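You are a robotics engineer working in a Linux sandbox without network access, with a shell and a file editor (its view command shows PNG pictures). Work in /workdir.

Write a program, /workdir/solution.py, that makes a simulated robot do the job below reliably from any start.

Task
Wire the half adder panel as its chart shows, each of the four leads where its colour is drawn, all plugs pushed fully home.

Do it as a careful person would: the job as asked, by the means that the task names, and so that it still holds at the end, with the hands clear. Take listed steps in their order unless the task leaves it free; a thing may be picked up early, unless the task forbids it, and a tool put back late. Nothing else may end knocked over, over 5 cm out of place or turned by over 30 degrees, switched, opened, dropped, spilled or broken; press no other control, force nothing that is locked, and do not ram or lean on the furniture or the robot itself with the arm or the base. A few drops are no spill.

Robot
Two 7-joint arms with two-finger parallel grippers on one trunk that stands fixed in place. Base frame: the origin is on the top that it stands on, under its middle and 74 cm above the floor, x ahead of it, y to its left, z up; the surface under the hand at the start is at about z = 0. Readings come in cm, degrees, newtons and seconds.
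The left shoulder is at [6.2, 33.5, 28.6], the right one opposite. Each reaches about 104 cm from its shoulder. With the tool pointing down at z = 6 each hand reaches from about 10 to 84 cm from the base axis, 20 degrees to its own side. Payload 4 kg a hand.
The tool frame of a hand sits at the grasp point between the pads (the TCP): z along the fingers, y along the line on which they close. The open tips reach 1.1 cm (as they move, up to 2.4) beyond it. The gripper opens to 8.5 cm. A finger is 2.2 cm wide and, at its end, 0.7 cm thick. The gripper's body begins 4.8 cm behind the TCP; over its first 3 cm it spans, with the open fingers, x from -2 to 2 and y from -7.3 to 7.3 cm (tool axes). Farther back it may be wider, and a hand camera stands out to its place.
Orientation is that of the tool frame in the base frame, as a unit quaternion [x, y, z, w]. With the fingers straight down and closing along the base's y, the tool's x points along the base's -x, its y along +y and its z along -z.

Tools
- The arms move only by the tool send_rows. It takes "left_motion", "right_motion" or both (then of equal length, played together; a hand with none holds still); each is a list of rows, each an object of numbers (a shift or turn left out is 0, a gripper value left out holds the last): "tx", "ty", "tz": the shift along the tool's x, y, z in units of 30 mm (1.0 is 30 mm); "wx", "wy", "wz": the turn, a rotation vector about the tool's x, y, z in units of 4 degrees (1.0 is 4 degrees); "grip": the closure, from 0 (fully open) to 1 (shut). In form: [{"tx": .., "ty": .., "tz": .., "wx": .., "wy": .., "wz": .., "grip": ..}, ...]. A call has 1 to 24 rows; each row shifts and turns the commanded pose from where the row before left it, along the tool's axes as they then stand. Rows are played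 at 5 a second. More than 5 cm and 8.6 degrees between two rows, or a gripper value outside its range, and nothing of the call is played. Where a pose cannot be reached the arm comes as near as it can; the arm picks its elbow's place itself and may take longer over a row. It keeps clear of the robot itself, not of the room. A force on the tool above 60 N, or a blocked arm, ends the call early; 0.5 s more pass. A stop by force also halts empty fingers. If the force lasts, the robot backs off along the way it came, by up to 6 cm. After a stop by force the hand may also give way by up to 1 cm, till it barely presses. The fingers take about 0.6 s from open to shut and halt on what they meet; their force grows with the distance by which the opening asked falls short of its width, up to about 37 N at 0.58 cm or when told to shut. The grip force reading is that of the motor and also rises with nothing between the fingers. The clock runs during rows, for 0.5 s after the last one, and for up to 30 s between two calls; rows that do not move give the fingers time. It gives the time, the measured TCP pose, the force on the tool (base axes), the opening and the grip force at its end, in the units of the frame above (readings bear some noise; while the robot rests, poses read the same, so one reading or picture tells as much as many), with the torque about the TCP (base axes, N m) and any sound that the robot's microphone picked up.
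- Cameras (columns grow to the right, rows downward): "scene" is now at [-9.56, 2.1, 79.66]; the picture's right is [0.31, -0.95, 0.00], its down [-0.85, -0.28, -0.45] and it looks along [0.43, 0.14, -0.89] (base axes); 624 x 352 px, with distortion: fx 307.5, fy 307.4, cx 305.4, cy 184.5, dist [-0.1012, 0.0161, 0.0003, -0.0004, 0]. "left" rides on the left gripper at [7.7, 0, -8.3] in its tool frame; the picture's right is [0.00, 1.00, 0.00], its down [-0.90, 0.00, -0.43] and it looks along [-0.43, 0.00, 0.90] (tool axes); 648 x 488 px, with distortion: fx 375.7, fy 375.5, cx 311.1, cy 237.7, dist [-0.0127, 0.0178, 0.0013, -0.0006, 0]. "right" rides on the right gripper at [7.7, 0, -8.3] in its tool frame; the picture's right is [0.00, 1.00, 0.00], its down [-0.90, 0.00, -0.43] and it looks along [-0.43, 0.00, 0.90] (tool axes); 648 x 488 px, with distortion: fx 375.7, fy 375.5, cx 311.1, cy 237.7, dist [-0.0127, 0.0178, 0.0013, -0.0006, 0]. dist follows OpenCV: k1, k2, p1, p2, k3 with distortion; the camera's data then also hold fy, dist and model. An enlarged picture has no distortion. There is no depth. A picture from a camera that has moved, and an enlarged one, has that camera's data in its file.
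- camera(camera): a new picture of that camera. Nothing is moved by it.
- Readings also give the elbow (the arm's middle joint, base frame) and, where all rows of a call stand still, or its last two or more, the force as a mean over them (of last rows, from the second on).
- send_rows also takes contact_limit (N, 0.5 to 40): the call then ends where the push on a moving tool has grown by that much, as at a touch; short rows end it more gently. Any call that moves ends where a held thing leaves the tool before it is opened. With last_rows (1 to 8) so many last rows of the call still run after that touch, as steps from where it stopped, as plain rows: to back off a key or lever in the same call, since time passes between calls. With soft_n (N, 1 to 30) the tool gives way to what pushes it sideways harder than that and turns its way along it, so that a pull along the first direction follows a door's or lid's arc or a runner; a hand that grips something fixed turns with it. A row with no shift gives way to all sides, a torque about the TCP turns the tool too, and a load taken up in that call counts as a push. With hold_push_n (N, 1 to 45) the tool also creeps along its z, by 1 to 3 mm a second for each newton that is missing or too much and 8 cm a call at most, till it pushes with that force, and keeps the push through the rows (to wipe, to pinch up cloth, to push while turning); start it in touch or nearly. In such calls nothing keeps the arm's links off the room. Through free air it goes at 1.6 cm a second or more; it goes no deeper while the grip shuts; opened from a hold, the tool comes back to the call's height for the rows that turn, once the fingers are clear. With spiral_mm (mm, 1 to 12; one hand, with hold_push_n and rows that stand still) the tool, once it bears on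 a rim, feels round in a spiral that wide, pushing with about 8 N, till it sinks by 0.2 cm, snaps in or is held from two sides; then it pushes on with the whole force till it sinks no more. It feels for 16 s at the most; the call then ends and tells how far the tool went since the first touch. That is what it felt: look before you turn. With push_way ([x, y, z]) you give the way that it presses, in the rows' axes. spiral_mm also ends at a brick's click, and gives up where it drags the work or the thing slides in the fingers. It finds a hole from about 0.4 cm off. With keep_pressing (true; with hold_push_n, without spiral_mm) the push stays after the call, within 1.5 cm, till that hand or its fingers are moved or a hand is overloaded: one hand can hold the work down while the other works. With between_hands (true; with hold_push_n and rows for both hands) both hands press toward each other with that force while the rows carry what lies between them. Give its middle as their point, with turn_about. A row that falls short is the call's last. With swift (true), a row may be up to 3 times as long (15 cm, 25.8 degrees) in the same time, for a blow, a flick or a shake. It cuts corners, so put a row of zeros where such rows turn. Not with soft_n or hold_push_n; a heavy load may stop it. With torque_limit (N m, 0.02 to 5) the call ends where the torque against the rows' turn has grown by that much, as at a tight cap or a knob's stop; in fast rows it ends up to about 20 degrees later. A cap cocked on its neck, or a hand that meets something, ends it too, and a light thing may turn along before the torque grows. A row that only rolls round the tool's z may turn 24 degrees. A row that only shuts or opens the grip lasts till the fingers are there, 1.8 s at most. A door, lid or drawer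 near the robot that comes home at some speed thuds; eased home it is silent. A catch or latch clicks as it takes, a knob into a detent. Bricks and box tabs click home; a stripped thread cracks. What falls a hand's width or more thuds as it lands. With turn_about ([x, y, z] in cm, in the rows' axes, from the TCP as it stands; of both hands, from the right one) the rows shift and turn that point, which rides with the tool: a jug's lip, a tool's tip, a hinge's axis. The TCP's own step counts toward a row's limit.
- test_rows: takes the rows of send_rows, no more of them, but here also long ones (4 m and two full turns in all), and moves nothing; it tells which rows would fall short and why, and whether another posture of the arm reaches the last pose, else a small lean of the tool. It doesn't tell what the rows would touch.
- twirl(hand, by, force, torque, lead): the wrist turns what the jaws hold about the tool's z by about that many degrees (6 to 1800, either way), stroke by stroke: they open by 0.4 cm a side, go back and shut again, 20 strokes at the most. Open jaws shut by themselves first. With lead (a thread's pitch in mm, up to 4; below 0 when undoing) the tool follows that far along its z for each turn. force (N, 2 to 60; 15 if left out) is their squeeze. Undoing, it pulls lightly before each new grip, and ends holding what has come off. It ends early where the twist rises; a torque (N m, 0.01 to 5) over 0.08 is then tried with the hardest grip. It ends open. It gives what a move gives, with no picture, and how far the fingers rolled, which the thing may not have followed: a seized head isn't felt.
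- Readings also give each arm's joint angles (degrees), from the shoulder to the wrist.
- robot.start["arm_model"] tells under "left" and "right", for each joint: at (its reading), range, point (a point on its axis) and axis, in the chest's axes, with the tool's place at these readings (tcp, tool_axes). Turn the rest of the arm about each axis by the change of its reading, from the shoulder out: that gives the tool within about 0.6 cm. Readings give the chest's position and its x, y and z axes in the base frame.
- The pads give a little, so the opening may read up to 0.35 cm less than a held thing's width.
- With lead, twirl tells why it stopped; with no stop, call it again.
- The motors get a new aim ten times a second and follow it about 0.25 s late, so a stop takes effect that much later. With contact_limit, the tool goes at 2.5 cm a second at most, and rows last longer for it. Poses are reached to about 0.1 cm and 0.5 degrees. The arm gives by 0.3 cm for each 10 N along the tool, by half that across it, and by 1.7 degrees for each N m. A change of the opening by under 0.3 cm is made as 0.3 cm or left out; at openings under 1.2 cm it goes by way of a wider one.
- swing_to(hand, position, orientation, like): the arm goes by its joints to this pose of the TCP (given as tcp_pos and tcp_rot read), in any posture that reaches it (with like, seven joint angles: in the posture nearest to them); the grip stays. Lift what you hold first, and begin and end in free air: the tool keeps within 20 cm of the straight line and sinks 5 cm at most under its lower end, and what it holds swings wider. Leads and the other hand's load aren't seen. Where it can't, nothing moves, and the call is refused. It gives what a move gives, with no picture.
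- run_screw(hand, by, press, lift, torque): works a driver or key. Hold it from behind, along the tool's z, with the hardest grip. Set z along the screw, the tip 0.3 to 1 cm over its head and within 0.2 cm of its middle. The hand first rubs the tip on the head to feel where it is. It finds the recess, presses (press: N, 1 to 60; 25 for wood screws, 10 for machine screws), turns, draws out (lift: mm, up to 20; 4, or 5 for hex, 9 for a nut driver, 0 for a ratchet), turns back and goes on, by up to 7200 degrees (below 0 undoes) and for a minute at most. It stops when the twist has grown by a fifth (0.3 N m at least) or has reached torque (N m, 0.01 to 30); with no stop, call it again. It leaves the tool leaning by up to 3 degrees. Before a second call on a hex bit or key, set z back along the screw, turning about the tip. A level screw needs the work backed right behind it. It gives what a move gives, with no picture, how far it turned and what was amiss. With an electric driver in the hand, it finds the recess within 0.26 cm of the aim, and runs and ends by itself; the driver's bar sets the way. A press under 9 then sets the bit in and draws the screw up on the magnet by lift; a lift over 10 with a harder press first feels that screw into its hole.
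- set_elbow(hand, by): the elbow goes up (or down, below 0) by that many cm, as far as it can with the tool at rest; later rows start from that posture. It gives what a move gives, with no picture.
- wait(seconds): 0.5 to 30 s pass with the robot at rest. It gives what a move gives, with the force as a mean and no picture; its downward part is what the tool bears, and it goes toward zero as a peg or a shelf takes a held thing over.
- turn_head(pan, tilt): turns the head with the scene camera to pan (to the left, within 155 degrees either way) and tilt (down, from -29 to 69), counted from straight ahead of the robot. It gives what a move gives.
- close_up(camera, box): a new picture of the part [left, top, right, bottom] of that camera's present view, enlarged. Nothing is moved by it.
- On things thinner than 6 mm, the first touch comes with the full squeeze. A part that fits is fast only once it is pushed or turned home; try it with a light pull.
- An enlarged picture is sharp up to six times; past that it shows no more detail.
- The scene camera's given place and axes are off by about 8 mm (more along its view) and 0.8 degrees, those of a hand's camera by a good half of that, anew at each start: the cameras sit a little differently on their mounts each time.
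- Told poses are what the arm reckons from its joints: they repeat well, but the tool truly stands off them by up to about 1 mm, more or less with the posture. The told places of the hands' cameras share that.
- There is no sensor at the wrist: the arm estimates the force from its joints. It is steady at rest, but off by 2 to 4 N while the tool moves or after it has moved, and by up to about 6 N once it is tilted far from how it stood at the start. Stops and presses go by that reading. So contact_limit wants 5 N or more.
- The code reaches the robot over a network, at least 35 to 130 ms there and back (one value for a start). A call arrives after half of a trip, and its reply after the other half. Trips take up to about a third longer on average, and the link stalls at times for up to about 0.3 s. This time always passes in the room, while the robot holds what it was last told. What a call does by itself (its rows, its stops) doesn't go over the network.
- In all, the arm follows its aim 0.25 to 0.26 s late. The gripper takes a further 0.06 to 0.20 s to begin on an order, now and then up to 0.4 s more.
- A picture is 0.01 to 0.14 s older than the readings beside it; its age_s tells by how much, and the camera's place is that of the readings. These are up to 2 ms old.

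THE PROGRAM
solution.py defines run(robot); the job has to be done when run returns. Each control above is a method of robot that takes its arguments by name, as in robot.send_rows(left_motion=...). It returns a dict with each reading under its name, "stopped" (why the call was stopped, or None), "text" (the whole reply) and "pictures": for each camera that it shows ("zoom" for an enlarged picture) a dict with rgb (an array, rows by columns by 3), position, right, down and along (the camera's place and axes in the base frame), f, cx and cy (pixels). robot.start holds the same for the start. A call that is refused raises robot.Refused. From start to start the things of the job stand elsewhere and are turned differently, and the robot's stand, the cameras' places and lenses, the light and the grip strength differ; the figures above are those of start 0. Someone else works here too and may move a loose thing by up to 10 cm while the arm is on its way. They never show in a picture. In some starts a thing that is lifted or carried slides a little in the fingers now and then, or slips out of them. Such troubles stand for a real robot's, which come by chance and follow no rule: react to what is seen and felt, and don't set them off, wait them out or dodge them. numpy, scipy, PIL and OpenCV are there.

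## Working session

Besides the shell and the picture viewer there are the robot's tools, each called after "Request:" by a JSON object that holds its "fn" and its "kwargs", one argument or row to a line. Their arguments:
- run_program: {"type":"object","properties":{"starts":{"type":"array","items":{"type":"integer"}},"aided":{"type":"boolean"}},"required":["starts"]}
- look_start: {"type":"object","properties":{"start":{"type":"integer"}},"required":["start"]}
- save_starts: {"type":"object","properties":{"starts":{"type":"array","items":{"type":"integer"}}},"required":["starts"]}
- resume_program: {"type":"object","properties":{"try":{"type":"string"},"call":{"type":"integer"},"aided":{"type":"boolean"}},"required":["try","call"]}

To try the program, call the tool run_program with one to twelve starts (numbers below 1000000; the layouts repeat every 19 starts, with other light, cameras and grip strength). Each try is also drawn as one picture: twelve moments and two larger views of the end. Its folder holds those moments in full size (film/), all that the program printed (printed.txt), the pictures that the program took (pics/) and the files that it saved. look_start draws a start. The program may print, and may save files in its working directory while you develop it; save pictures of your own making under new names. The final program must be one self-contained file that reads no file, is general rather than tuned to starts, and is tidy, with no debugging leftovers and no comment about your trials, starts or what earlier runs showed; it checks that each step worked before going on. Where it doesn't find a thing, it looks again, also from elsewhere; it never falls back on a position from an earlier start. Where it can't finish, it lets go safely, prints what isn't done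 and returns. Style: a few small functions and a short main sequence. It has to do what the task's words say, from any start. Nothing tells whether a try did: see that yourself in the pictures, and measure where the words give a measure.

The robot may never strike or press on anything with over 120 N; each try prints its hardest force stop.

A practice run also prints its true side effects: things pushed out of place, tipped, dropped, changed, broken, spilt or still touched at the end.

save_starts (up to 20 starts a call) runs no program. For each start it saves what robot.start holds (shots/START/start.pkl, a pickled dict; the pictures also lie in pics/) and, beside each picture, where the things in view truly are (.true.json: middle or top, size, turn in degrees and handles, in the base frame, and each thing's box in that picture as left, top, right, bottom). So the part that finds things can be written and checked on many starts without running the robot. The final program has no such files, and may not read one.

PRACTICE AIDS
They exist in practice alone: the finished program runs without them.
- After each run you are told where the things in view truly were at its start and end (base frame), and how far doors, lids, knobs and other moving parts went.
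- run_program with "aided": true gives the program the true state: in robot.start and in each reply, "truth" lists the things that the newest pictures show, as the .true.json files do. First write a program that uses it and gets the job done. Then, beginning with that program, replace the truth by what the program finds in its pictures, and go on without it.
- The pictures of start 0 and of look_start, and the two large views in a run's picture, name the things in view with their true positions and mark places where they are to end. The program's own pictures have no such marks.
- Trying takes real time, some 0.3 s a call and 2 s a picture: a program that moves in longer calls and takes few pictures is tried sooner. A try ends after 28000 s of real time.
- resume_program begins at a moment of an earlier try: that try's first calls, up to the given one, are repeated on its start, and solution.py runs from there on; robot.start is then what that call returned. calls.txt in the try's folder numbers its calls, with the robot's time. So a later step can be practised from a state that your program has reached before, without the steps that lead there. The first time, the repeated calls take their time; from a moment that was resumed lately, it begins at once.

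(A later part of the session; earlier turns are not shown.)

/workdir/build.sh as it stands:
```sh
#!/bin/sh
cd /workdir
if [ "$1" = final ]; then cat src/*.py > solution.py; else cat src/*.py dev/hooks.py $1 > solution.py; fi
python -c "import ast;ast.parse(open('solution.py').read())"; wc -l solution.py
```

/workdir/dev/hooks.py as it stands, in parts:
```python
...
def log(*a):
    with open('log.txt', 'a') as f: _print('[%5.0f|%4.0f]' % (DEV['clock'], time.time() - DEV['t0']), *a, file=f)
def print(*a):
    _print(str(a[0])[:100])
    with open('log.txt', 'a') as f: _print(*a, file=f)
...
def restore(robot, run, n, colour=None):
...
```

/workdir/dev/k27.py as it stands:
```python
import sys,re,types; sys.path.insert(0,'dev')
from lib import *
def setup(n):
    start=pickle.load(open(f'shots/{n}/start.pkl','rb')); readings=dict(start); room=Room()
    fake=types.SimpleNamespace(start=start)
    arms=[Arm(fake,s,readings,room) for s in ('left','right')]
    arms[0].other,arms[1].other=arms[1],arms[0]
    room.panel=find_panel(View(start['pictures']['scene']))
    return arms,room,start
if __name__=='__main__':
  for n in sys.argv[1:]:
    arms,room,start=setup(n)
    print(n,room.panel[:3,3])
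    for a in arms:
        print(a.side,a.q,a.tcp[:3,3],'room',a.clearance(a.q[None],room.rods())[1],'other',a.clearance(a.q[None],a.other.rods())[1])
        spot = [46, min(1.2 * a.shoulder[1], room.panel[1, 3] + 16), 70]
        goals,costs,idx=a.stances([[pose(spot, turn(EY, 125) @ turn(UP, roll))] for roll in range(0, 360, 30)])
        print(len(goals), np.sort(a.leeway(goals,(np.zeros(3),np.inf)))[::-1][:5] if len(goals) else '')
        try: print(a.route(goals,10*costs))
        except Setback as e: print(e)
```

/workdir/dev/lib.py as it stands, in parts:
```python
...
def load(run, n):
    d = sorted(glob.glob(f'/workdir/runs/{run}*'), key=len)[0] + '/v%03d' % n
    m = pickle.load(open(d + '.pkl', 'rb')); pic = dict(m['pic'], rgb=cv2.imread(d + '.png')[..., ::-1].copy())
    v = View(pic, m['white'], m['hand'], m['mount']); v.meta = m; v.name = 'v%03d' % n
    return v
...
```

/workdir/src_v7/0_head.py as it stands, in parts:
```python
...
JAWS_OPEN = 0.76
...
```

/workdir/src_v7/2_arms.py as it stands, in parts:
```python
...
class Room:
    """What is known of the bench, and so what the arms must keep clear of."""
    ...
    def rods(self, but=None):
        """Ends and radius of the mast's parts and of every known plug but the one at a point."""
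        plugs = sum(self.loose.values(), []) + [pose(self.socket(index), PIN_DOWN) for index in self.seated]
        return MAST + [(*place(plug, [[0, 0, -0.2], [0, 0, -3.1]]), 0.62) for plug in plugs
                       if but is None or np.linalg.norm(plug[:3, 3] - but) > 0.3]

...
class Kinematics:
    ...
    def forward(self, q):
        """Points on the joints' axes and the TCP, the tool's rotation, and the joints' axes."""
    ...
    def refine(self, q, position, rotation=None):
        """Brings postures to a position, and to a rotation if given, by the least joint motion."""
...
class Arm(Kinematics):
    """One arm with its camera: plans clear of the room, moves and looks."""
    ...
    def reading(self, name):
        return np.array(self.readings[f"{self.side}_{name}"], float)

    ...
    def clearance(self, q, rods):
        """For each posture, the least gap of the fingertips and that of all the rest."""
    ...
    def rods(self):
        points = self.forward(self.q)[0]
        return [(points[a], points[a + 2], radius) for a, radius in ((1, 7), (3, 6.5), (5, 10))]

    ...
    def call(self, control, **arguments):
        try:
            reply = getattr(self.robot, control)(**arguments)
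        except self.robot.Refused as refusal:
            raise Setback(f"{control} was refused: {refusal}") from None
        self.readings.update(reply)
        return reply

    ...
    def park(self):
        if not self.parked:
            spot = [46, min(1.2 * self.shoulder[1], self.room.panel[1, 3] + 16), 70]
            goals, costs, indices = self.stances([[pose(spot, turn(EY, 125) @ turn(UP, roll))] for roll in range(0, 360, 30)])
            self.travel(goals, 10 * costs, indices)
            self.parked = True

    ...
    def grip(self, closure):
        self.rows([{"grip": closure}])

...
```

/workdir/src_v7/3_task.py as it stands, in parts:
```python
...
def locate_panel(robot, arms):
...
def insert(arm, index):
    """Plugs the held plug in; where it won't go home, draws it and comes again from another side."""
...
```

```bash
cd /workdir; awk '/======== red 0/{f=1} f{print} /======== blue 5/{exit}' runs/034_start17/log.txt | cut -c1-230 | head -100
```

```text
[  194| 294] plug_in ======== red 0 cpu 29
[  200| 300]  travel right n 908 i 21 q [44.  9. -1. 93. -1. 77. 46.] tcp [32.4 -6.2 32.9]
[  206| 311]  find v029 red ['c=[17.26  4.51  0.61] yaw=-96.8 tilt=90.6']  TRUE [37.9, 8.8, 4.5] -149.0 0; [17.4, 4.3, 0.6] -95.0 90
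[  212| 318]  travel right n 809 i 22 q [ 49.   1.  -6. 103.  -7.  67.  37.] tcp [23.7 -1.4 32.9]
[  218| 328]  fit ['v032', 'v033', 'v034'] [0.89 0.89 0.91] c=[17.42  4.36  0.67] yaw=-95.4 tilt=87.4 d [ 0.02 -0.21 -0.31] [ 3.5 -2.6]  TRUE [17.4, 4.3, 0.6] -95.0 90
[  218| 330]  plan_pick -> ('right', 'c=[17.41  4.36  0.61] yaw=-95.4 tilt=90.0')
[  228| 339]  travel right n 58 i 1 q [ 42.  50.  -4.  81. -30.  82. 143.] tcp [24.3  7.7 13.4]
[  234| 346]  fit ['v035', 'v036'] [0.88 0.9 ] c=[17.42  4.4   0.62] yaw=-95.4 tilt=90.0 d [ 0.01  0.04 -0.01] [ 0. -0.]  TRUE [17.4, 4.3, 0.6] -95.0 90
[  239| 354]  fit ['v035', 'v036', 'v037'] [0.88 0.89 0.19] c=[17.42  4.4   0.61] yaw=-95.4 tilt=90.0 d [ 0. -0.  0.] [0. 0.]  TRUE [17.2, 4.2, 0.7] -92.0 90
[  239| 355]  fit ['v037'] [0.87] c=[17.22  4.29  0.61] yaw=-92.3 tilt=90.0 d [ 0.   -0.19  0.18] [3.1 0. ]  TRUE [17.2, 4.2, 0.7] -92.0 90
[  239| 355]  fit ['v037'] [0.87] c=[17.22  4.28  0.61] yaw=-92.1 tilt=90.0 d [0.   0.25 0.18] [-11.7   0. ]  TRUE [17.2, 4.2, 0.7] -92.0 90
[  239| 355]  fit ['v037'] [0.87] c=[17.22  4.29  0.61] yaw=-92.4 tilt=90.0 d [ 0.   -0.62  0.07] [18.  0.]  TRUE [17.2, 4.2, 0.7] -92.0 90
[  239| 355]  fit ['v037'] [0.87] c=[17.22  4.28  0.61] yaw=-92.0 tilt=90.0 d [0.   0.67 0.06] [-26.6   0. ]  TRUE [17.2, 4.2, 0.7] -92.0 90
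[  239| 355]  fit ['v037'] [0.86] c=[17.22  4.29  0.61] yaw=-92.5 tilt=90.0 d [ 0.   -1.   -0.14] [32.9 -0. ]  TRUE [17.2, 4.2, 0.7] -92.0 90
[  243| 363]  grip 0.6 36.0 F [-0.5  0.9 -0.6] tcp [19.14  4.23  2.53]
[  246| 369]  grip 0.25 33.2 F [-1.4  1.4 -1.2] tcp [19.13  4.24  2.89]
A upper: the fingers did not close on the plug alone
[  255| 384]  withdrawn F [ 0.8 -2.2 -1.4]
[  255| 384] plug_in ======== red 0 cpu 39
[  259| 388]  travel right n 908 i 26 q [ 11.   4.   2. 106. -22.  74. 104.] tcp [ 35.4 -17.   30.8]
[  266| 396]  find v038 red ['c=[17.55  4.63  0.61] yaw=-90.5 tilt=90.0']  TRUE [37.9, 8.8, 4.5] -149.0 0; [17.7, 4.6, 0.6] -92.0 90
[  272| 401]  travel right n 804 i 23 q [ 36.  -9.  -2. 117. -20.  59.  59.] tcp [23.9 -6.8 31.4]
[  278| 408]  fit ['v041', 'v042', 'v043'] [0.88 0.9  0.87] c=[17.73  4.66  0.64] yaw=-91.6 tilt=89.4 d [ 0.03 -0.19 -0.35] [ 3.6 -0.5]  TRUE [17.7, 4.6, 0.6] -92.0 90
[  278| 411]  plan_pick -> ('right', 'c=[17.72  4.67  0.61] yaw=-91.6 tilt=90.0')
[  287| 418]  travel right n 59 i 0 q [ 37.  46.  -4.  91. -26.  81. 151.] tcp [24.2  0.5 13.5]
[  292| 423]  fit ['v044', 'v045'] [0.9 0.9] c=[17.76  4.7   0.75] yaw=-91.6 tilt=90.2 d [ 0.14  0.04 -0.04] [0.1 0.2]  TRUE [17.7, 4.6, 0.6] -92.0 90
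[  298| 431]  fit ['v044', 'v045', 'v046'] [0.9  0.9  0.24] c=[17.76  4.71  0.74] yaw=-91.6 tilt=90.3 d [ 0.14  0.   -0.01] [-0.1  0.3]  TRUE [17.1, 4.6, 0.7] -87.0 90
[  298| 432]  fit ['v046'] [0.87] c=[17.12  4.71  0.61] yaw=-86.8 tilt=90.0 d [ 0.   -0.1   0.63] [ 4.8 -0. ]  TRUE [17.1, 4.6, 0.7] -87.0 90
[  298| 432]  fit ['v046'] [0.87] c=[17.12  4.71  0.61] yaw=-86.7 tilt=90.0 d [0.   0.45 0.59] [-10.1  -0. ]  TRUE [17.1, 4.6, 0.7] -87.0 90
[  298| 432]  fit ['v046'] [0.87] c=[17.12  4.71  0.61] yaw=-86.9 tilt=90.0 d [ 0.   -0.65  0.53] [19.6 -0. ]  TRUE [17.1, 4.6, 0.7] -87.0 90
[  298| 432]  fit ['v046'] [0.87] c=[17.11  4.71  0.61] yaw=-86.6 tilt=90.0 d [0.   0.97 0.4 ] [-25.1   0. ]  TRUE [17.1, 4.6, 0.7] -87.0 90
[  298| 432]  fit ['v046'] [0.86] c=[17.12  4.71  0.61] yaw=-87.0 tilt=90.0 d [ 0.   -1.15  0.3 ] [34.5 -0. ]  TRUE [17.1, 4.6, 0.7] -87.0 90
[  300| 437]  fit ['v046', 'v047'] [0.87 0.86] c=[17.13  4.71  0.66] yaw=-86.8 tilt=90.0 d [ 0.05  0.   -0.01] [-0.2 -0. ]  TRUE [17.1, 4.6, 0.7] -87.0 90
[  304| 444]  grip 0.6 35.7 F [-0.9 -2.1  0.7] tcp [19.07  4.86  2.59]
[  307| 449]  grip 0.25 32.7 F [ 0.  -2.2 -1.1] tcp [19.09  4.87  2.86]
A upper: the fingers did not close on the plug alone
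[  316| 463]  withdrawn F [-2.2 -1.6 -0.1]
[  316| 463] plug_in ======== red 0 cpu 47
[  322| 467]  travel right n 908 i 25 q [ 28.   4.   2. 101. -12.  73.  81.] tcp [ 34.  -11.6  32.4]
[  332| 480]  travel right n 802 i 23 q [ 37.  -9.  -2. 117. -19.  59.  59.] tcp [24.1 -6.8 31.4]
[  338| 486]  fit ['v051', 'v052', 'v053'] [0.89 0.91 0.86] c=[18.45  5.46  0.64] yaw=-91.0 tilt=87.5 d [-0.01  0.08 -0.03] [ 0.9 -2.4]  TRUE [18.5, 5.4, 0.7] -91.0 88
[  338| 489]  plan_pick -> ('right', 'c=[18.44  5.47  0.61] yaw=-91.0 tilt=90.0')
[  348| 495]  travel right n 63 i 0 q [ 37.  47.  -5.  88. -25.  82. 150.] tcp [24.9  1.4 13.4]
[  353| 501]  fit ['v054', 'v055'] [0.89 0.89] c=[18.46  5.51  0.71] yaw=-90.9 tilt=89.6 d [ 0.09  0.04 -0.02] [ 0.1 -0.4]  TRUE [18.5, 5.4, 0.6] -91.0 89
[  358| 511]  fit ['v054', 'v055', 'v056'] [0.88 0.89 0.06] c=[18.46  5.51  0.71] yaw=-90.9 tilt=89.6 d [ 0.09  0.   -0.01] [-0.  -0.4]  TRUE [16.7, 5.8, 0.7] -91.0 90
[  358| 511]  fit ['v056'] [0.22] c=[18.59  5.66  0.61] yaw=-100.4 tilt=90.0 d [-0.    0.33 -0.15] [-9.5 -0. ]  TRUE [16.7, 5.8, 0.7] -91.0 90
[  358| 511]  fit ['v056'] [0.05] c=[18.57  5.44  0.61] yaw=-78.7 tilt=90.0 d [ 0.    0.06 -0.11] [-2.8  0. ]  TRUE [16.7, 5.8, 0.7] -91.0 90
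[  358| 511]  fit ['v056'] [0.21] c=[18.63  5.71  0.61] yaw=-106.1 tilt=90.0 d [ 0.    0.14 -0.12] [-0.2  0. ]  TRUE [16.7, 5.8, 0.7] -91.0 90
[  358| 511]  fit ['v056'] [0.06] c=[17.91  4.88  0.61] yaw=-61.7 tilt=90.0 d [ 0.   -0.07  0.73] [-0.7  0. ]  TRUE [16.7, 5.8, 0.7] -91.0 90
[  358| 511]  fit ['v056'] [0.18] c=[18.48  5.79  0.61] yaw=-112.3 tilt=90.0 d [ 0.   -0.11  0.05] [8.6 0. ]  TRUE [16.7, 5.8, 0.7] -91.0 90
A upper: the red plug is not where it was seen
[  365| 523]  withdrawn F [-1.4 -0.7 -2. ]
[  365| 523] plug_in ======== red 0 cpu 55
[  372| 530]  travel right n 908 i 21 q [44.  9. -0. 93. -1. 77. 46.] tcp [32.4 -6.1 32.9]
[  379| 539]  find v057 red ['c=[16.53  5.85  0.6 ] yaw=-90.1 tilt=90.0']  TRUE [37.9, 8.8, 4.5] -149.0 0; [16.7, 5.8, 0.7] -89.0 90
[  385| 549]  travel right n 827 i 18 q [63. 14. -4. 85.  1. 79.  8.] tcp [23.   5.7 33.4]
[  391| 557]  fit ['v060', 'v061', 'v062'] [0.9  0.84 0.67] c=[16.68  5.87  0.81] yaw=-88.5 tilt=88.7 d [ 0.18  0.07 -0.2 ] [-0.9 -1.3]  TRUE [16.7, 5.8, 0.7] -89.0 90
[  391| 559]  plan_pick -> ('right', 'c=[16.64  5.83  0.61] yaw=-88.5 tilt=90.0')
[  402| 568]  travel right n 73 i 1 q [ 48.  49.  -4.  77. -26.  83. 141.] tcp [23.  10.  13.8]
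[  408| 574]  fit ['v063', 'v064'] [0.88 0.66] c=[16.69  5.9   0.76] yaw=-88.7 tilt=90.1 d [ 0.16  0.07 -0.06] [-0.2  0.1]  TRUE [16.7, 5.8, 0.7] -89.0 90
[  413| 585]  fit ['v063', 'v064', 'v065'] [0.87 0.67 0.25] c=[16.7   5.9   0.79] yaw=-88.3 tilt=90.0 d [ 0.18 -0.   -0.01] [ 0.4 -0. ]  TRUE [16.4, 5.8, 0.8] -73.0 82
[  413| 585]  fit ['v065'] [0.88] c=[16.41  5.86  0.61] yaw=-81.4 tilt=89.9 d [-0.   -0.17  0.27] [ 7.3 -0.1]  TRUE [16.4, 5.8, 0.8] -73.0 82
[  413| 585]  fit ['v065'] [0.88] c=[16.41  5.86  0.61] yaw=-81.3 tilt=89.9 d [-0.    0.3   0.25] [-7.6 -0.1]  TRUE [16.4, 5.8, 0.8] -73.0 82
[  413| 585]  fit ['v065'] [0.88] c=[16.41  5.87  0.61] yaw=-81.5 tilt=89.9 d [-0.   -0.62  0.17] [22.2 -0.1]  TRUE [16.4, 5.8, 0.8] -73.0 82
[  413| 585]  fit ['v065'] [0.88] c=[16.41  5.86  0.61] yaw=-81.2 tilt=89.9 d [-0.    0.74  0.12] [-22.5  -0.1]  TRUE [16.4, 5.8, 0.8] -73.0 82
[  413| 585]  fit ['v065'] [0.88] c=[16.41  5.87  0.61] yaw=-81.6 tilt=89.9 d [-0.   -1.03 -0.04] [37.1 -0.1]  TRUE [16.4, 5.8, 0.8] -73.0 82
[  417| 594]  grip 1.32 38.6 F [-2.4 -2.8  0.6] tcp [18.24  6.14  2.59]
[  430| 621]  travel right n 372 i 12 q [ 67.  50. -27.  93.  80.  73.  45.] tcp [35.8 17.3 14.3]
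[  431| 625]  held v066 c=[37.82 17.33 12.51] yaw=-80.3 tilt=1.7 pitch -1.7 d [ 0.06  0.08 -0.01]  TRUE [37.8, 17.2, 12.6] -58.0 1
[  436| 638]  sight_socket -> [37.82 17.29  3.38]
[  439| 645]  held v069 c=[37.94 17.32  6.28] yaw=-70.1 tilt=1.6 pitch -1.5 d [-0.01 -0.02 -0.01]  TRUE [37.9, 17.2, 6.3] -58.0 1
[  442| 651]  held v070 c=[37.94 17.3   6.28] yaw=-59.6 tilt=1.6 pitch -1.3 d [-0.01 -0.01 -0.01]  TRUE [37.9, 17.2, 6.3] -58.0 1
[  448| 667]  held v071 c=[37.94 17.34  5.45] yaw=-2.6 tilt=1.0 pitch -0.0 d [-0.02  0.    0.02]  TRUE [37.9, 17.2, 5.5] -58.0 1
[  450| 670]  entered True [ 0.12 -0.   -0.43] F [1.  0.3 5.1]
[  455| 683]   TEXT heard: snap snap
[  455| 683]  press 17 F [-0.8 -5.6 18.5] tcp [35.98 17.26  6.19]
[  461| 696]  press 26 F [-2.2 -7.6 27.7] tcp [36.03 17.27  6.14]
[  468| 714]  eased n 7 F [1.4 0.7 3.2] tcp [36.08 17.23  6.21]
[  470| 720] NOTE rise 0.01 (0.0) v072
[  470| 720]   tail -0.01
[  470| 720]  release c=[38.04 17.21  4.2 ] yaw=-28.9 tilt=1.2 F [0.4 2.7 1.8]
[  476| 732]   STOP right send_rows stopped in row 2 (right hand): the force on the tool changed by as much as was asked; the commanded pose now lies on the row's line, as far along as t [ 70.5  52.1 -25.4  94.   79.4  72.5  40.2]
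[  480| 740]   STOP right send_rows stopped in row 2 (right hand): the force on the tool changed by as much as was asked; the commanded pose now lies on the row's line, as far along as t [ 71.5  52.4 -25.3  94.5  79.1  72.7  39.1]
[  483| 746]  withdrawn F [ 17.    4.4 -27.7]
[  483| 746] plug_in ======== yellow 1 cpu 69
[  489| 760]   TEXT heard: pop, pop pop, pop
[  489| 760]  travel right n 908 i 21 q [41.  9. -4. 93. -1. 77. 45.] tcp [32.5 -6.2 32.9]
[  500| 786]  travel right n 1058 i 18 q [ 32.  -2.   6. 104.  -1.  77.  49.] tcp [ 32.5 -19.2  32.9]
[  512| 816]   swing off [ 49.69   2.77   0.09 107.74 -20.69  58.56  64.57] [ 41.2   3.1  -8.7 107.4 -20.2  58.6  64. ]
[  512| 816]  travel right n 756 i 8 q [ 41.   3.  -9. 107. -20.  59.  64.] tcp [23.4  2.  30.8]
[  518| 827]   TEXT heard: thud, thud thud, thud
[  519| 831]  find v079 yellow ['c=[21.1  25.05  0.6 ] yaw=-71.2 tilt=89.9']  TRUE [19.8, 28.8, 0.6] -70.0 90; [21.1, 25.0, 0.6] -70.0 90
[  524| 836]  travel right n 476 i 26 q [ 54.  21.   2.  84. -20.  64.  59.] tcp [30.4 14.2 31.4]
[  530| 844]  fit ['v082', 'v083', 'v084'] [0.88 0.89 0.85] c=[19.81 28.87  0.54] yaw=-70.6 tilt=89.5 d [-0.07  0.07  0.11] [-3.  -0.5]  TRUE [19.8, 28.8, 0.6] -70.0 90
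[  530| 844]  fit ['v082', 'v083', 'v084'] [0.89 0.9  0.86] c=[21.15 25.08  0.63] yaw=-70.5 tilt=89.7 d [ 0.02 -0.09  0.16] [ 1.3 -0.4]  TRUE [21.1, 25.0, 0.6] -70.0 90
[  530| 847]  plan_pick -> ('left', 'c=[21.15 25.08  0.61] yaw=-70.5 tilt=90.0')
[  536| 850]   swing off [ 26.61  -0.81  -6.8   94.57 -14.21  73.81  54.89] [ 43.1  -1.3   9.6  95.1 -13.9  73.7  54.7]
[  540| 853]  travel right n 574 i 5 q [-25. -13.  -0.  68. -21.  74.  51.] tcp [ 46.  -39.7  70. ]
[  558| 866]  travel left n 24 i 0 q [  32.   45.   45.  110.  -32.   88. -166.] tcp [28.7 23.5 13.4]
[  563| 872]  fit ['v085', 'v086'] [0.74 0.9 ] c=[21.08 25.02  0.71] yaw=-70.5 tilt=89.9 d [ 0.1  -0.03  0.09] [-0.1 -0.1]  TRUE [21.1, 25.0, 0.6] -70.0 90
```

```bash
cd /workdir; grep -A14 "hoist NOTE" runs/034_start17/log.txt | cut -c1-260 | head -24;  grep -A12 "hoist NOTE" runs/034_start46/log.txt | cut -c1-260 | tail -14
```

```text
[  700|1084] hoist NOTE
[  712|1106]   STOP left swing_to stopped (left hand): the arm was blocked (upper arm on something outside); the commanded pose is now the measured one [  63.4   -7.1   32.8  135.6    2.3   62.  -152.1] [18.34 25.83 20.12]
[  712|1106]   swing off [ 17.51  11.04   6.36 111.91 -11.31 103.74 -27.85] [  63.4   -7.1   32.8  135.6    2.3   62.  -152.1]
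[  717|1117]   STOP left swing_to stopped (left hand): the arm was blocked (upper arm on something outside); the commanded pose is now the measured one [  61.9   -8.1   30.9  135.5    2.2   62.5 -147.5] [18.14 25.82 20.43]
[  717|1117]   swing off [ 31.87   1.74   7.78 117.06 -11.99  95.27 -52.71] [  61.9   -8.1   30.9  135.5    2.2   62.5 -147.5]
[  721|1126]   STOP left swing_to stopped (left hand): the arm was blocked (upper arm on something outside); the commanded pose is now the measured one [  62.    -8.4   30.7  135.7    2.4   62.8 -146.1] [18.   25.91 20.51]
[  721|1126]   swing off [ 21.98   5.64   0.09 112.96 -15.8  103.92 -19.74] [  62.    -8.4   30.7  135.7    2.4   62.8 -146.1]
[  721|1126]  hoisted []
[  732|1148]  travel left n 59 i 14 q [ 76.  32.  -2. 120.  54.  59.  30.] tcp [33.   7.9 14.4]
[  734|1152]  held v104 c=[34.61  8.9  12.46] yaw=116.7 tilt=1.0 pitch 1.0 d [-0.03  0.06 -0.02]  TRUE [34.6, 8.9, 12.5] -60.0 1
[  739|1161]  sight_socket -> [34.67  8.84  3.38]
[  742|1167]  held v107 c=[34.63  8.75  6.3 ] yaw=106.1 tilt=1.0 pitch 0.9 d [ 0.   -0.04  0.03]  TRUE [34.6, 8.7, 6.3] -60.0 1
[  742|1167] sweep NOTE
[  759|1204]  held v108 c=[34.58  8.83  6.23] yaw=-21.7 tilt=1.3 pitch -1.0 d [ 0.05 -0.02 -0.02]  TRUE [34.6, 8.8, 6.3] -60.0 0
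[  766|1217]  held v109 c=[34.65  8.87  5.36] yaw=-10.7 tilt=1.5 pitch -1.0 d [0.01 0.04 0.01]  TRUE [34.7, 8.8, 5.4] -60.0 1
--
[  725|1285] hoist NOTE
[  741|1317]   STOP left swing_to stopped (left hand): the arm was blocked (upper arm on something outside); the commanded pose is now the measured one [  45.8   -9.2    6.   127.5    0.7   73.3 -102.1] [17.46 23.59 24.92]
[  741|1317]   swing off [ 45.74   0.42   0.14 118.33 -11.34 104.76 -14.11] [  45.8   -9.2    6.   127.5    0.7   73.3 -102.1]
[  748|1333]   STOP left swing_to stopped (left hand): the arm was blocked (upper arm on something outside); the commanded pose is now the measured one [ 46.9  -8.9   6.7 127.2   0.1  73.5 -91.2] [17.34 23.15 24.95]
[  748|1333]   swing off [ 49.29   0.45   0.15 118.26  18.35 102.5   23.08] [ 46.9  -8.9   6.7 127.2   0.1  73.5 -91.2]
[  753|1346]   STOP left swing_to stopped (left hand): the arm was blocked (upper arm on something outside); the commanded pose is now the measured one [ 47.8 -10.    9.8 127.5   0.1  75.3 -69.7] [16.83 24.26 25.33]
[  753|1346]   swing off [ 63.25   0.44   0.16 118.27  19.04 102.2   23.97] [ 47.8 -10.    9.8 127.5   0.1  75.3 -69.7]
[  753|1346]  hoisted []
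[  759|1359]  travel left n 72 i 16 q [ 80.  39.  -2. 104.  28.  77.  22.] tcp [23.8  7.  14.5]
[  760|1361]  held v101 c=[24.72  8.7  12.44] yaw=-19.2 tilt=1.4 pitch -1.4 d [ 0.04 -0.01  0.07]  TRUE [24.7, 8.7, 12.5] -27.0 0
[  766|1373]  sight_socket -> [24.72  8.72  3.4 ]
[  768|1380]  held v104 c=[24.68  8.78  6.3 ] yaw=46.9 tilt=0.4 pitch -0.1 d [-0.03 -0.01 -0.01]  TRUE [24.6, 8.8, 6.3] -27.0 0
[  771|1387]  held v105 c=[24.74  8.7   6.29] yaw=22.8 tilt=0.6 pitch -0.4 d [ 0.01  0.   -0.03]  TRUE [24.7, 8.7, 6.3] -27.0 0
```

```bash
cd /workdir; grep -B6 "hoist NOTE" runs/034_start17/log.txt | cut -c1-200 | head -8; grep -B6 "hoist NOTE" runs/034_start46/log.txt | cut -c1-200 | tail -7; grep -n -B3 -A3 "71[0-2]\.\|70[0-9]\.[0-9] " runs/034_start17/calls.txt | head -40; cat > dev/k38.py <<'EOF'
import sys; sys.path.insert(0,'dev')
from k27 import *
for n,Q in ((17,[[17.51,11.04,6.36,111.91,-11.31,103.74,-27.85],[31.87,1.74,7.78,117.06,-11.99,95.27,-52.71],[21.98,5.64,0.09,112.96,-15.8,103.92,-19.74],[63.4,-7.1,32.8,135.6,2.3,62.,-152.1]]),
            (8,[[45.74,0.42,0.14,118.33,-11.34,104.76,-14.11],[49.29,0.45,0.15,118.26,18.35,102.5,23.08],[63.25,0.44,0.16,118.27,19.04,102.2,23.97],[45.8,-9.2,6.,127.5,0.7,73.3,-102.1],[47.8,-10.,9.8,127.5,0.1,75.3,-69.7]])):
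    arms,room,start=setup(n); a=arms[0]; print(room.panel[:3,3])
    for q in Q:
        q=np.array(q); P,T,ax=a.forward(q); print(q,'elbow',P[3].round(1),'wrist',P[5].round(1),'tcp',P[7].round(1),'z',T[:,2].round(2),'x',T[:,0].round(2),'clear',a.clearance(q[None],room.rods())[1])
EOF
python dev/k38.py
```

```text
[  668|1041]  plan_pick -> ('left', 'c=[15.31 32.82  0.61] yaw=-83.7 tilt=90.0')
[  681|1053]  travel left n 16 i 0 q [  40.   47.   58.  120.  -25.   83. -146.] tcp [22.2 29.6 13.5]
[  686|1060]  fit ['v101', 'v102'] [0.79 0.9 ] c=[15.33 32.85  0.62] yaw=-83.7 tilt=90.0 d [ 0.01  0.03 -0.03] [-0.1  0. ]  TRUE [15.4, 32.8, 0.6] -84.0 90
[  691|1065]  fit ['v101', 'v102', 'v103'] [0.78 0.91 0.87] c=[15.34 32.85  0.62] yaw=-83.7 tilt=90.2 d [ 0.02 -0.   -0.01] [0.  0.2]  TRUE [15.4, 32.8, 0.6] -84.0 90
[  695|1069]  grip 1.25 37.7 F [1.  0.4 2.5] tcp [17.29 33.14  2.54]
[  700|1084]  plan_pick -> None
[  700|1084] hoist NOTE
[  687|1241]  travel right n 574 i 5 q [-24. -13.   0.  68. -20.  74.  51.] tcp [ 46.  -39.7  70. ]
[  706|1256]  travel left n 9 i 0 q [  24.   41.   16.  104.   -2.   81. -167.] tcp [29.8 30.  13.4]
[  711|1263]  fit ['v098', 'v099'] [0.89 0.9 ] c=[24.98 36.17  0.54] yaw=-109.4 tilt=90.0 d [-0.07  0.17  0.02] [-0.3  0. ]  TRUE [24.9, 36.1, 0.6] -110.0 90
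[  716|1269]  fit ['v098', 'v099', 'v100'] [0.89 0.88 0.88] c=[24.97 36.16  0.58] yaw=-109.4 tilt=89.9 d [-0.03 -0.01  0.01] [ 0.  -0.1]  TRUE [24.9, 36.1, 0.6] -110.0 90
[  720|1272]  grip 1.24 24.6 F [-0.9  0.1 -0.9] tcp [26.83 35.54  2.53]
[  725|1285]  plan_pick -> None
[  725|1285] hoist NOTE
411-411 691.3 s close_up
412-412 694.0 s send_rows
413-413 695.2 s send_rows
414:414 700.3 s send_rows
415:415 712.5 s swing_to
416-416 717.3 s swing_to
417-417 721.2 s swing_to
418-418 728.0 s swing_to
--
992-992 1694.4 s send_rows
993-993 1695.5 s wait
994-994 1695.5 s camera
995:995 1701.2 s swing_to
996:996 1702.3 s wait
997:997 1702.3 s close_up
998:998 1703.8 s send_rows
999:999 1704.8 s wait
1000:1000 1704.9 s close_up
1001:1001 1707.2 s send_rows
1002:1002 1708.2 s wait
1003:1003 1708.3 s close_up
1004-1004 1714.0 s swing_to
1005-1005 1715.1 s wait
1006-1006 1715.1 s close_up
--
1613-1613 2697.5 s send_rows
1614-1614 2698.5 s wait
1615-1615 2698.6 s camera
1616:1616 2700.2 s send_rows
1617:1617 2701.2 s wait
1618:1618 2701.3 s camera
1619:1619 2707.4 s swing_to
1620:1620 2710.3 s swing_to
1621-1621 2713.8 s swing_to
1622-1622 2714.9 s wait
1623-1623 2714.9 s close_up
--
2216-2216 3697.2 s wait
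2217-2217 3697.2 s camera
2218-2218 3699.4 s send_rows
[34.05 13.07  3.4 ]
[ 17.51  11.04   6.36 111.91 -11.31 103.74 -27.85] elbow [13.9 31.1 69.9] wrist [39.8 25.6 52.8] tcp [16.9 24.6 31.9] z [-0.74 -0.03 -0.67] x [ 0.63  0.31 -0.71] clear [2.87]
[ 31.87   1.74   7.78 117.06 -11.99  95.27 -52.71] elbow [ 7.5 32.7 70.6] wrist [32.4 20.9 55.5] tcp [14.3 22.1 30.4] z [-0.59  0.04 -0.81] x [ 0.7   0.53 -0.48] clear [1.43]
[ 21.98   5.64   0.09 112.96 -15.8  103.92 -19.74] elbow [10.1 31.9 70.4] wrist [35.4 21.  55.4] tcp [13.5 21.  33.6] z [-0.71 -0.   -0.7 ] x [ 0.7  -0.   -0.71] clear [2.17]
[  63.4   -7.1   32.8  135.6    2.3   62.  -152.1] elbow [ 4.4 37.6 70.4] wrist [24.2 23.5 50.4] tcp [18.4 25.9 20.1] z [-0.19  0.08 -0.98] x [-0.48  0.86  0.16] clear [-3.27]
[22.99 13.62  3.4 ]
[ 45.74   0.42   0.14 118.33 -11.34 104.76 -14.11] elbow [ 6.6 33.2 70.7] wrist [25.4 13.  55.5] tcp [ 6.5 23.9 33.6] z [-0.61  0.35 -0.71] x [ 0.61 -0.35 -0.71] clear [2.25]
[ 49.29   0.45   0.15 118.26  18.35 102.5   23.08] elbow [ 6.6 33.1 70.7] wrist [24.2 11.8 55.5] tcp [18.5 32.9 33.6] z [-0.18  0.68 -0.71] x [ 0.18 -0.68 -0.71] clear [2.45]
[ 63.25   0.44   0.16 118.27  19.04 102.2   23.97] elbow [ 6.6 33.  70.7] wrist [18.5  8.1 55.5] tcp [18.5 29.9 33.6] z [-0.    0.71 -0.71] x [-0.   -0.71 -0.71] clear [3.24]
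[  45.8   -9.2    6.   127.5    0.7   73.3 -102.1] elbow [ 1.7 38.2 70.1] wrist [22.4 19.7 55.2] tcp [17.5 23.6 24.9] z [-0.16  0.13 -0.98] x [0.47 0.88 0.04] clear [-2.97]
[ 47.8 -10.    9.8 127.5   0.1  75.3 -69.7] elbow [ 1.6 38.7 70. ] wrist [22.8 20.7 55.5] tcp [16.8 24.3 25.3] z [-0.19  0.12 -0.97] x [ 0.84  0.53 -0.1 ] clear [-3.58]
```

```bash
cd /workdir; cat > dev/x_swing.py <<'EOF'

def run(robot):
    readings, room = dict(robot.start), Room()
    arms = [Arm(robot, side, readings, room) for side in ("left", "right")]
    arms[0].other, arms[1].other = arms[1], arms[0]
    room.panel = locate_panel(robot, arms)
    for a in arms: a.grip(JAWS_OPEN)
    arms[1].park(); a = arms[0]
    def go(q):
        q = np.array(q, float); t = a.readings['clock']; q0 = a.q
        points, tool, _ = a.forward(q)
        try:
            r = a.call("swing_to", hand=a.side, position=points[7].tolist(), like=q.tolist(), orientation=Rotation.from_matrix(tool).as_quat().tolist())
            log('from', q0.round(), 'to', q.round(), 'got', a.q.round(), 'dt %.1f' % (a.readings['clock'] - t), 'max d', np.abs(q - q0).max().round(), r['text'].split('\n')[0][:150])
        except Setback as e: log('from', q0.round(), 'to', q.round(), 'refused')
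    A = [46.9, -8.9, 6.7, 127.2, 0.1, 73.5, -91.2]
    for B in ([63.25, 0.44, 0.16, 118.27, 19.04, 102.2, 23.97], [45.74, 0.42, 0.14, 118.33, -11.34, 104.76, -14.11], [63.25, 5, 0.16, 118.27, 19.04, 102.2, 23.97],
              [63.25, 0.44, 0.16, 118.27, 19.04, 90, 23.97], [63.25, 0.44, 0.16, 118.27, 19.04, 102.2, -60], [46.9, -8.9, 6.7, 127.2, 0.1, 73.5, 24]):
        go(A); go(B)
    A = [40, 47, 58, 120, -25, 83, -146]
    for B in ([17.51, 11.04, 6.36, 111.91, -11.31, 103.74, -27.85], [17.51, 11.04, 6.36, 111.91, -11.31, 90, -27.85]):
        go([40, 25, 30, 120, -15, 83, -146]); go(B)
EOF
./build.sh dev/x_swing.py
```

```text
1565 solution.py
```

Request:
{"fn": "run_program", "kwargs": {
  "starts": [37],
  "aided": true
}}

```text
start 37: the program ran to its end; ended at 101 s after 21 calls; force stops 0; side effects: none; picture: runs/035_start37/film.png
truly, at the start (base frame, cm): red patch lead middle [19.2, 17.8, 0.3]; red banana plug middle [11.4, 25.6, 0.6], turned -119.0 degrees; red banana plug middle [9.5, 22.1, 0.6], turned -119.0 degrees; yellow patch lead middle [39.9, 47.4, 2.3]; yellow banana plug middle [29.8, 50.2, 0.6], turned -84.0 degrees; yellow banana plug middle [30.2, 46.3, 0.6], turned -84.0 degrees; blue patch lead middle [28.2, 50.6, 0.3]; green patch lead middle [30.8, 0.1, 0.3]; green banana plug middle [20.7, 4.2, 0.6], turned -102.0 degrees; green banana plug middle [19.9, 0.3, 0.6], turned -102.0 degrees; iron core middle [38.5, -9.0, 3.5], turned -85.0 degrees; half adder chart middle [53.1, 36.8, 13.3], turned -82.0 degrees; thumb nut middle [30.5, -13.0, 0.8], turned 90.0 degrees; blue coil middle [22.0, -10.4, 2.3], turned -95.0 degrees; clamp bar middle [42.5, -27.0, 0.6], turned -88.0 degrees; transformer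 leaflet middle [57.9, -27.0, 13.3], turned -90.0 degrees
truly, at the end (base frame, cm): red patch lead middle [19.2, 17.8, 0.3]; red banana plug middle [11.4, 25.6, 0.6], turned -119.0 degrees; red banana plug middle [9.5, 22.1, 0.6], turned -119.0 degrees; yellow patch lead middle [39.9, 47.4, 2.3]; yellow banana plug middle [29.8, 50.2, 0.6], turned -84.0 degrees; yellow banana plug middle [30.2, 46.3, 0.6], turned -84.0 degrees; blue patch lead middle [28.2, 50.6, 0.3]; green patch lead middle [30.8, 0.1, 0.3]; green banana plug middle [20.7, 4.2, 0.6], turned -102.0 degrees; green banana plug middle [19.9, 0.3, 0.6], turned -102.0 degrees; half adder chart middle [53.1, 36.8, 13.3], turned -82.0 degrees; blue coil middle [22.0, -10.4, 2.3], turned -95.0 degrees; iron core middle [38.5, -9.0, 3.5], turned -85.0 degrees
```

```bash
cd /workdir; cut -c1-330 runs/035_start37/log.txt
```

```text
[    0|   2]  locate_panel -> [26.83 31.68  3.4 ]
[    9|  10]  travel right n 574 i 2 q [-22. -13.   2.  67. -20.  74. 140.] tcp [ 46.  -39.7  70. ]
[   12|  12] from [   0.   16.   39.   90.  -10.   77. -140.] to [ 47.  -9.   7. 127.   0.  74. -91.] got [ 45.  -9.   6. 127.  -0.  73. -91.] dt 3.3 max d 49.0 clock: 12.5
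[   19|  18] from [ 45.  -9.   6. 127.  -0.  73. -91.] to [ 63.   0.   0. 118.  19. 102.  24.] got [ 59.   1.  -4. 118.  19. 102.  24.] dt 6.5 max d 115.0 clock: 19.0
[   26|  23] from [ 59.   1.  -4. 118.  19. 102.  24.] to [ 47.  -9.   7. 127.   0.  74. -91.] got [ 44.  -9.   4. 127.  -0.  74. -90.] dt 6.5 max d 115.0 clock: 25.5
[   30|  27] from [ 44.  -9.   4. 127.  -0.  74. -90.] to [ 46.   0.   0. 118. -11. 105. -14.] got [ 50.   0.   4. 118. -11. 105. -14.] dt 4.6 max d 76.0 clock: 30.1
[   35|  31] from [ 50.   0.   4. 118. -11. 105. -14.] to [ 47.  -9.   7. 127.   0.  74. -91.] got [ 44.  -9.   5. 127.  -0.  73. -91.] dt 4.6 max d 77.0 clock: 34.7
[   41|  35] from [ 44.  -9.   5. 127.  -0.  73. -91.] to [ 63.   5.   0. 118.  19. 102.  24.] got [ 56.   5.  -7. 118.  19. 102.  23.] dt 6.5 max d 115.0 clock: 41.2
[   48|  40] from [ 56.   5.  -7. 118.  19. 102.  23.] to [ 47.  -9.   7. 127.   0.  74. -91.] got [ 44.  -9.   4. 127.  -0.  73. -90.] dt 6.5 max d 114.0 clock: 47.7
[   54|  46] from [ 44.  -9.   4. 127.  -0.  73. -90.] to [ 63.   0.   0. 118.  19.  90.  24.] got [ 57.   0.  -6. 118.  19.  90.  24.] dt 6.5 max d 114.0 clock: 54.2
[   61|  51] from [ 57.   0.  -6. 118.  19.  90.  24.] to [ 47.  -9.   7. 127.   0.  74. -91.] got [ 42.  -9.   3. 127.  -0.  74. -90.] dt 6.5 max d 115.0 clock: 60.7
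[   63|  53]   swing off [ 63.25   0.44   0.16 118.27  19.04 102.2  -60.  ] [ 53.8   0.9  -9.6 117.9  19.  102.3 -60.3]
[   63|  53] from [ 42.  -9.   3. 127.  -0.  74. -90.] to [ 63.   0.   0. 118.  19. 102. -60.] got [ 54.   1. -10. 118.  19. 102. -60.] dt 2.3 max d 30.0 clock: 63.0
[   65|  55] from [ 54.   1. -10. 118.  19. 102. -60.] to [ 47.  -9.   7. 127.   0.  74. -91.] got [ 44.  -9.   4. 127.  -0.  73. -91.] dt 2.2 max d 31.0 clock: 65.2
[   72|  60] from [ 44.  -9.   4. 127.  -0.  73. -91.] to [ 47.  -9.   7. 127.   0.  74.  24.] got [ 47.  -9.   6. 127.   0.  73.  24.] dt 6.6 max d 115.0 clock: 71.8
[   81|  65] from [ 47.  -9.   6. 127.   0.  73.  24.] to [  40.   25.   30.  120.  -15.   83. -146.] got [  40.   25.   30.  120.  -15.   83. -146.] dt 9.2 max d 170.0 clock: 81.0
[   88|  68] from [  40.   25.   30.  120.  -15.   83. -146.] to [ 18.  11.   6. 112. -11. 104. -28.] got [ 18.  11.   7. 112. -11. 104. -28.] dt 6.8 max d 118.0 clock: 87.8
[   94|  72] from [ 18.  11.   7. 112. -11. 104. -28.] to [  40.   25.   30.  120.  -15.   83. -146.] got [  41.   25.   31.  120.  -15.   83. -146.] dt 6.6 max d 118.0 clock: 94.4
[  101|  75] from [  41.   25.   31.  120.  -15.   83. -146.] to [ 18.  11.   6. 112. -11.  90. -28.] got [ 19.  11.   8. 112. -12.  90. -28.] dt 6.7 max d 118.0 clock: 101.1
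```

```bash
cd /workdir; sed -n '/ 720\.[0-9] s/,/ 760\.[0-9] s/p' runs/034_start46/calls.txt | head -14; python - <<'EOF'
import sys; sys.path.insert(0,'dev')
from k27 import *
for n,run,v,q,like in ((17,'034_start17',102,[40,47,58,120,-25,83,-146],[17.51,11.04,6.36,111.91,-11.31,103.74,-27.85]),(8,'034_start46',99,[24,41,16,104,-2,81,-167],[45.74,0.42,0.14,118.33,-11.34,104.76,-14.11])):
    arms,room,start=setup(n); a=arms[0]; h=load(run,v).hand
    q=a.refine(a.refine(np.array([q],float),h[:3,3],h[:3,:3]),h[:3,3],h[:3,:3])[0]; print(q.round(1),h[:3,3])
    Q=np.linspace(q,like,12); P,T,_=a.forward(Q)
    print(np.c_[P[:,7],a.clearance(Q,room.rods())[1]].round(1))
EOF
```

```text
[  37.4   44.1   61.2  129.   -20.7   75.2 -140.9] [17.26 33.   13.79]
[[17.3 33.  13.8  0.3]
 [17.6 31.4 14.8  0.6]
 [17.9 30.  16.1  1. ]
 [18.1 28.7 17.5  1.5]
 [18.3 27.6 19.1  2.2]
 [18.4 26.7 20.8  3. ]
 [18.4 26.  22.5  3.2]
 [18.4 25.4 24.4  3.2]
 [18.2 25.  26.3  3.2]
 [17.9 24.8 28.2  3.2]
 [17.5 24.6 30.   3.2]
 [16.9 24.6 31.9  2.9]]
[  19.1   37.5   18.3  111.8    2.4   75.6 -162.2] [26.79 35.4  13.77]
[[26.8 35.4 13.8  0.9]
 [25.9 32.9 15.6  3. ]
 [24.7 30.7 17.5  3.2]
 [23.3 28.6 19.5  3.2]
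 [21.6 26.9 21.4  3.2]
 [19.8 25.4 23.3  3.2]
 [17.7 24.3 25.2  3.2]
 [15.6 23.5 27.   3.2]
 [13.3 23.1 28.8  3.2]
 [11.  23.  30.5  3.2]
 [ 8.7 23.3 32.1  3.2]
 [ 6.5 23.9 33.6  2.2]]
```

```bash
cd /workdir; awk '$2>718 && $2<762' runs/034_start46/calls.txt; ls runs/034_start46 | grep -v "^v[0-9]"; ls runs/034_start46/film; cat runs/034_start46/printed.txt
```

```text
435 718.9 s send_rows
436 719.9 s send_rows
437 725.0 s send_rows
438 736.1 s swing_to
439 741.1 s swing_to
440 748.1 s swing_to
441 753.2 s swing_to
442 759.3 s swing_to
443 760.4 s wait
444 760.5 s close_up
calls.txt
film
film.png
log.txt
pics
printed.txt
solution.py
00_0s.png
01_46s.png
02_83s.png
03_146s.png
04_242s.png
05_338s.png
06_539s.png
07_705s.png
08_882s.png
09_1089s.png
10_1275s.png
11_1504s.png
All eight plugs are home.
```

```bash
cd /workdir; python - <<'EOF'
s=open('dev/x_swing.py').read()
i=s.index("    A = [46.9")
s=s[:i]+'''    go([45, 20, 5, 120, -5, 75, -120])
    for B in ([63.25, 0.44, 0.16, 118.27, 19.04, 102.2, 23.97], [45.74, 0.42, 0.14, 118.33, -11.34, 104.76, -14.11]):
        go([46.9, -4, 6.7, 127.2, 0.1, 73.5, -91.2]); go(B)
    go([45, 20, 5, 120, -5, 75, -120]); go([37.4,40,61.2,129.,-20.7,75.2,-140.9]); go([17.51,11.04,6.36,111.91,-11.31,103.74,-27.85])
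'''
open('dev/x_swing.py','w').write(s)
EOF
./build.sh dev/x_swing.py
```

```text
1562 solution.py
```

Request:
{"fn": "run_program", "kwargs": {
  "starts": [46],
  "aided": true
}}

```text
start 46: the program ran to its end; ended at 52 s after 13 calls; force stops 0; side effects: none; picture: runs/036_start46/film.png
truly, at the start (base frame, cm): red patch lead middle [18.6, -8.5, 0.3]; red banana plug middle [9.0, -3.4, 0.6], turned -108.0 degrees; red banana plug middle [7.7, -7.2, 0.6], turned -108.0 degrees; yellow patch lead middle [37.3, 24.5, 0.3]; yellow banana plug middle [28.6, 30.2, 0.6], turned -121.0 degrees; yellow banana plug middle [26.5, 26.7, 0.6], turned -121.0 degrees; blue patch lead middle [35.7, 34.4, 0.3]; blue banana plug middle [26.3, 39.9, 0.6], turned -110.0 degrees; blue banana plug middle [24.9, 36.1, 0.6], turned -110.0 degrees; green patch lead middle [30.5, -20.0, 0.3]; green banana plug middle [22.1, -13.8, 0.6], turned -123.0 degrees; green banana plug middle [19.9, -17.1, 0.6], turned -123.0 degrees; half adder chart middle [52.5, 0.4, 13.3], turned -89.0 degrees; iron core middle [33.5, -29.0, 3.5], turned -85.0 degrees
truly, at the end (base frame, cm): red patch lead middle [18.6, -8.5, 0.3]; red banana plug middle [9.0, -3.4, 0.6], turned -108.0 degrees; red banana plug middle [7.7, -7.2, 0.6], turned -108.0 degrees; yellow patch lead middle [37.3, 24.5, 0.3]; yellow banana plug middle [28.6, 30.2, 0.6], turned -121.0 degrees; yellow banana plug middle [26.5, 26.7, 0.6], turned -121.0 degrees; blue patch lead middle [35.7, 34.4, 0.3]; blue banana plug middle [26.3, 39.9, 0.6], turned -110.0 degrees; blue banana plug middle [24.9, 36.1, 0.6], turned -110.0 degrees; green patch lead middle [30.5, -20.0, 0.3]; green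 banana plug middle [22.1, -13.8, 0.6], turned -123.0 degrees; green banana plug middle [19.9, -17.1, 0.6], turned -123.0 degrees
```

```bash
cd /workdir; cut -c1-330 runs/036_start46/log.txt
```

```text
[    0|   2]  locate_panel -> [21.9  13.84  3.4 ]
[    9|   9]  travel right n 574 i 2 q [-22. -13.   2.  68. -20.  74. 140.] tcp [ 46.  -39.6  70. ]
[   16|  15] from [-113.  -41.  -53.  103.  -32.  103. -120.] to [  45.   20.    5.  120.   -5.   75. -120.] got [  45.   20.    5.  120.   -5.   75. -120.] dt 7.7 max d 158.0 clock: 16.4
[   19|  18] from [  45.   20.    5.  120.   -5.   75. -120.] to [ 47.  -4.   7. 127.   0.  74. -91.] got [ 42.  -4.   2. 127.  -0.  74. -91.] dt 2.2 max d 28.0 clock: 18.6
[   25|  23]   swing off [ 63.25   0.44   0.16 118.27  19.04 102.2   23.97] [ 53.    0.6 -10.2 117.9  19.1 102.2  23.8]
[   25|  23] from [ 42.  -4.   2. 127.  -0.  74. -91.] to [ 63.   0.   0. 118.  19. 102.  24.] got [ 53.   1. -10. 118.  19. 102.  24.] dt 6.5 max d 115.0 clock: 25.1
[   32|  28] from [ 53.   1. -10. 118.  19. 102.  24.] to [ 47.  -4.   7. 127.   0.  74. -91.] got [ 46.  -4.   6. 127.   0.  74. -91.] dt 6.6 max d 115.0 clock: 31.7
[   36|  33] from [ 46.  -4.   6. 127.   0.  74. -91.] to [ 46.   0.   0. 118. -11. 105. -14.] got [ 50.   0.   4. 118. -11. 105. -14.] dt 4.6 max d 77.0 clock: 36.3
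[   42|  38] from [ 50.   0.   4. 118. -11. 105. -14.] to [  45.   20.    5.  120.   -5.   75. -120.] got [  46.   20.    6.  120.   -5.   75. -119.] dt 6.1 max d 106.0 clock: 42.4
[   46|  41] from [  46.   20.    6.  120.   -5.   75. -119.] to [  37.   40.   61.  129.  -21.   75. -141.] got [  38.   40.   62.  129.  -21.   75. -141.] dt 3.2 max d 55.0 clock: 45.6
[   52|  46] from [  38.   40.   62.  129.  -21.   75. -141.] to [ 18.  11.   6. 112. -11. 104. -28.] got [ 19.  11.   8. 112. -11. 104. -28.] dt 6.4 max d 113.0 clock: 52.0
```

```bash
cd /workdir; cat > dev/x_swing2.py <<'EOF'

def run(robot):
    arms, a, room = restore(robot, '034_start46', 100) if False else (None, None, None)
    import types
    start = pickle.load(open('/workdir/shots/8/start.pkl', 'rb'))
    readings = dict(start); room = Room(); fake = types.SimpleNamespace(start=start)
    a = Arm(fake, 'left', readings, room); a.robot = robot
    readings.update(robot.start); readings.update(robot.wait(seconds=0.5))
    def go(q):
        q = np.array(q, float); t = a.readings['clock']; q0 = a.q
        points, tool, _ = a.forward(q)
        try:
            r = a.call("swing_to", hand=a.side, position=points[7].tolist(), like=q.tolist(), orientation=Rotation.from_matrix(tool).as_quat().tolist())
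            log('from', q0.round(), 'to', q.round(), 'got', a.q.round(), 'dt %.1f' % (a.readings['clock'] - t), 'direct %.1f' % (0.75 + 0.05 * np.abs(q - q0).max()), a.reading('contact_force'))
        except Setback as e: log('from', q0.round(), 'to', q.round(), 'refused')
    log(a.q, a.tcp, a.reading('contact_force'), a.reading('gripper_width'))
    G = np.array([45.74, 0.42, 0.14, 118.33, -11.34, 104.76, -14.11])
    for q in np.linspace(a.q, G, 6)[1:]: go(q)
EOF
./build.sh dev/x_swing2.py
```

```text
1561 solution.py
```

Request:
{"fn": "resume_program", "kwargs": {
  "try": "034_start46",
  "call": 438,
  "aided": true
}}

```text
start 46: the program ran to its end; ended at 739 s after 6 calls; force stops 0; side effects: ha blue lead b is still touched; picture: runs/037_start46/film.png
truly, at the start (base frame, cm): red patch lead middle [18.6, -8.5, 0.3]; red banana plug middle [9.0, -3.4, 0.6], turned -108.0 degrees; red banana plug middle [7.7, -7.2, 0.6], turned -108.0 degrees; yellow patch lead middle [37.3, 24.5, 0.3]; yellow banana plug middle [28.6, 30.2, 0.6], turned -121.0 degrees; yellow banana plug middle [26.5, 26.7, 0.6], turned -121.0 degrees; blue patch lead middle [35.7, 34.4, 0.3]; blue banana plug middle [26.3, 39.9, 0.6], turned -110.0 degrees; blue banana plug middle [24.9, 36.1, 0.6], turned -110.0 degrees; green patch lead middle [30.5, -20.0, 0.3]; green banana plug middle [22.1, -13.8, 0.6], turned -123.0 degrees; green banana plug middle [19.9, -17.1, 0.6], turned -123.0 degrees; half adder chart middle [52.5, 0.4, 13.3], turned -89.0 degrees; iron core middle [33.5, -29.0, 3.5], turned -85.0 degrees
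truly, at the end (base frame, cm): red patch lead middle [23.2, 13.3, 5.4]; red banana plug middle [29.6, 14.1, 4.5], turned 111.0 degrees; red banana plug middle [27.9, 8.8, 4.5], turned 45.0 degrees; yellow patch lead middle [36.1, 19.9, 1.2]; yellow banana plug middle [28.0, 30.0, 0.6], turned -142.0 degrees; yellow banana plug middle [27.2, 17.6, 4.2], turned -129.0 degrees; blue patch lead middle [3.5, 22.5, 22.3]; blue banana plug middle [7.0, 21.9, 4.0], turned 17.0 degrees; blue banana plug middle [4.8, 24.9, 31.6], turned 60.0 degrees; green patch lead middle [30.5, -20.0, 0.3]; green banana plug middle [22.1, -13.8, 0.6], turned -123.0 degrees; green banana plug middle [19.9, -17.1, 0.6], turned -123.0 degrees
```

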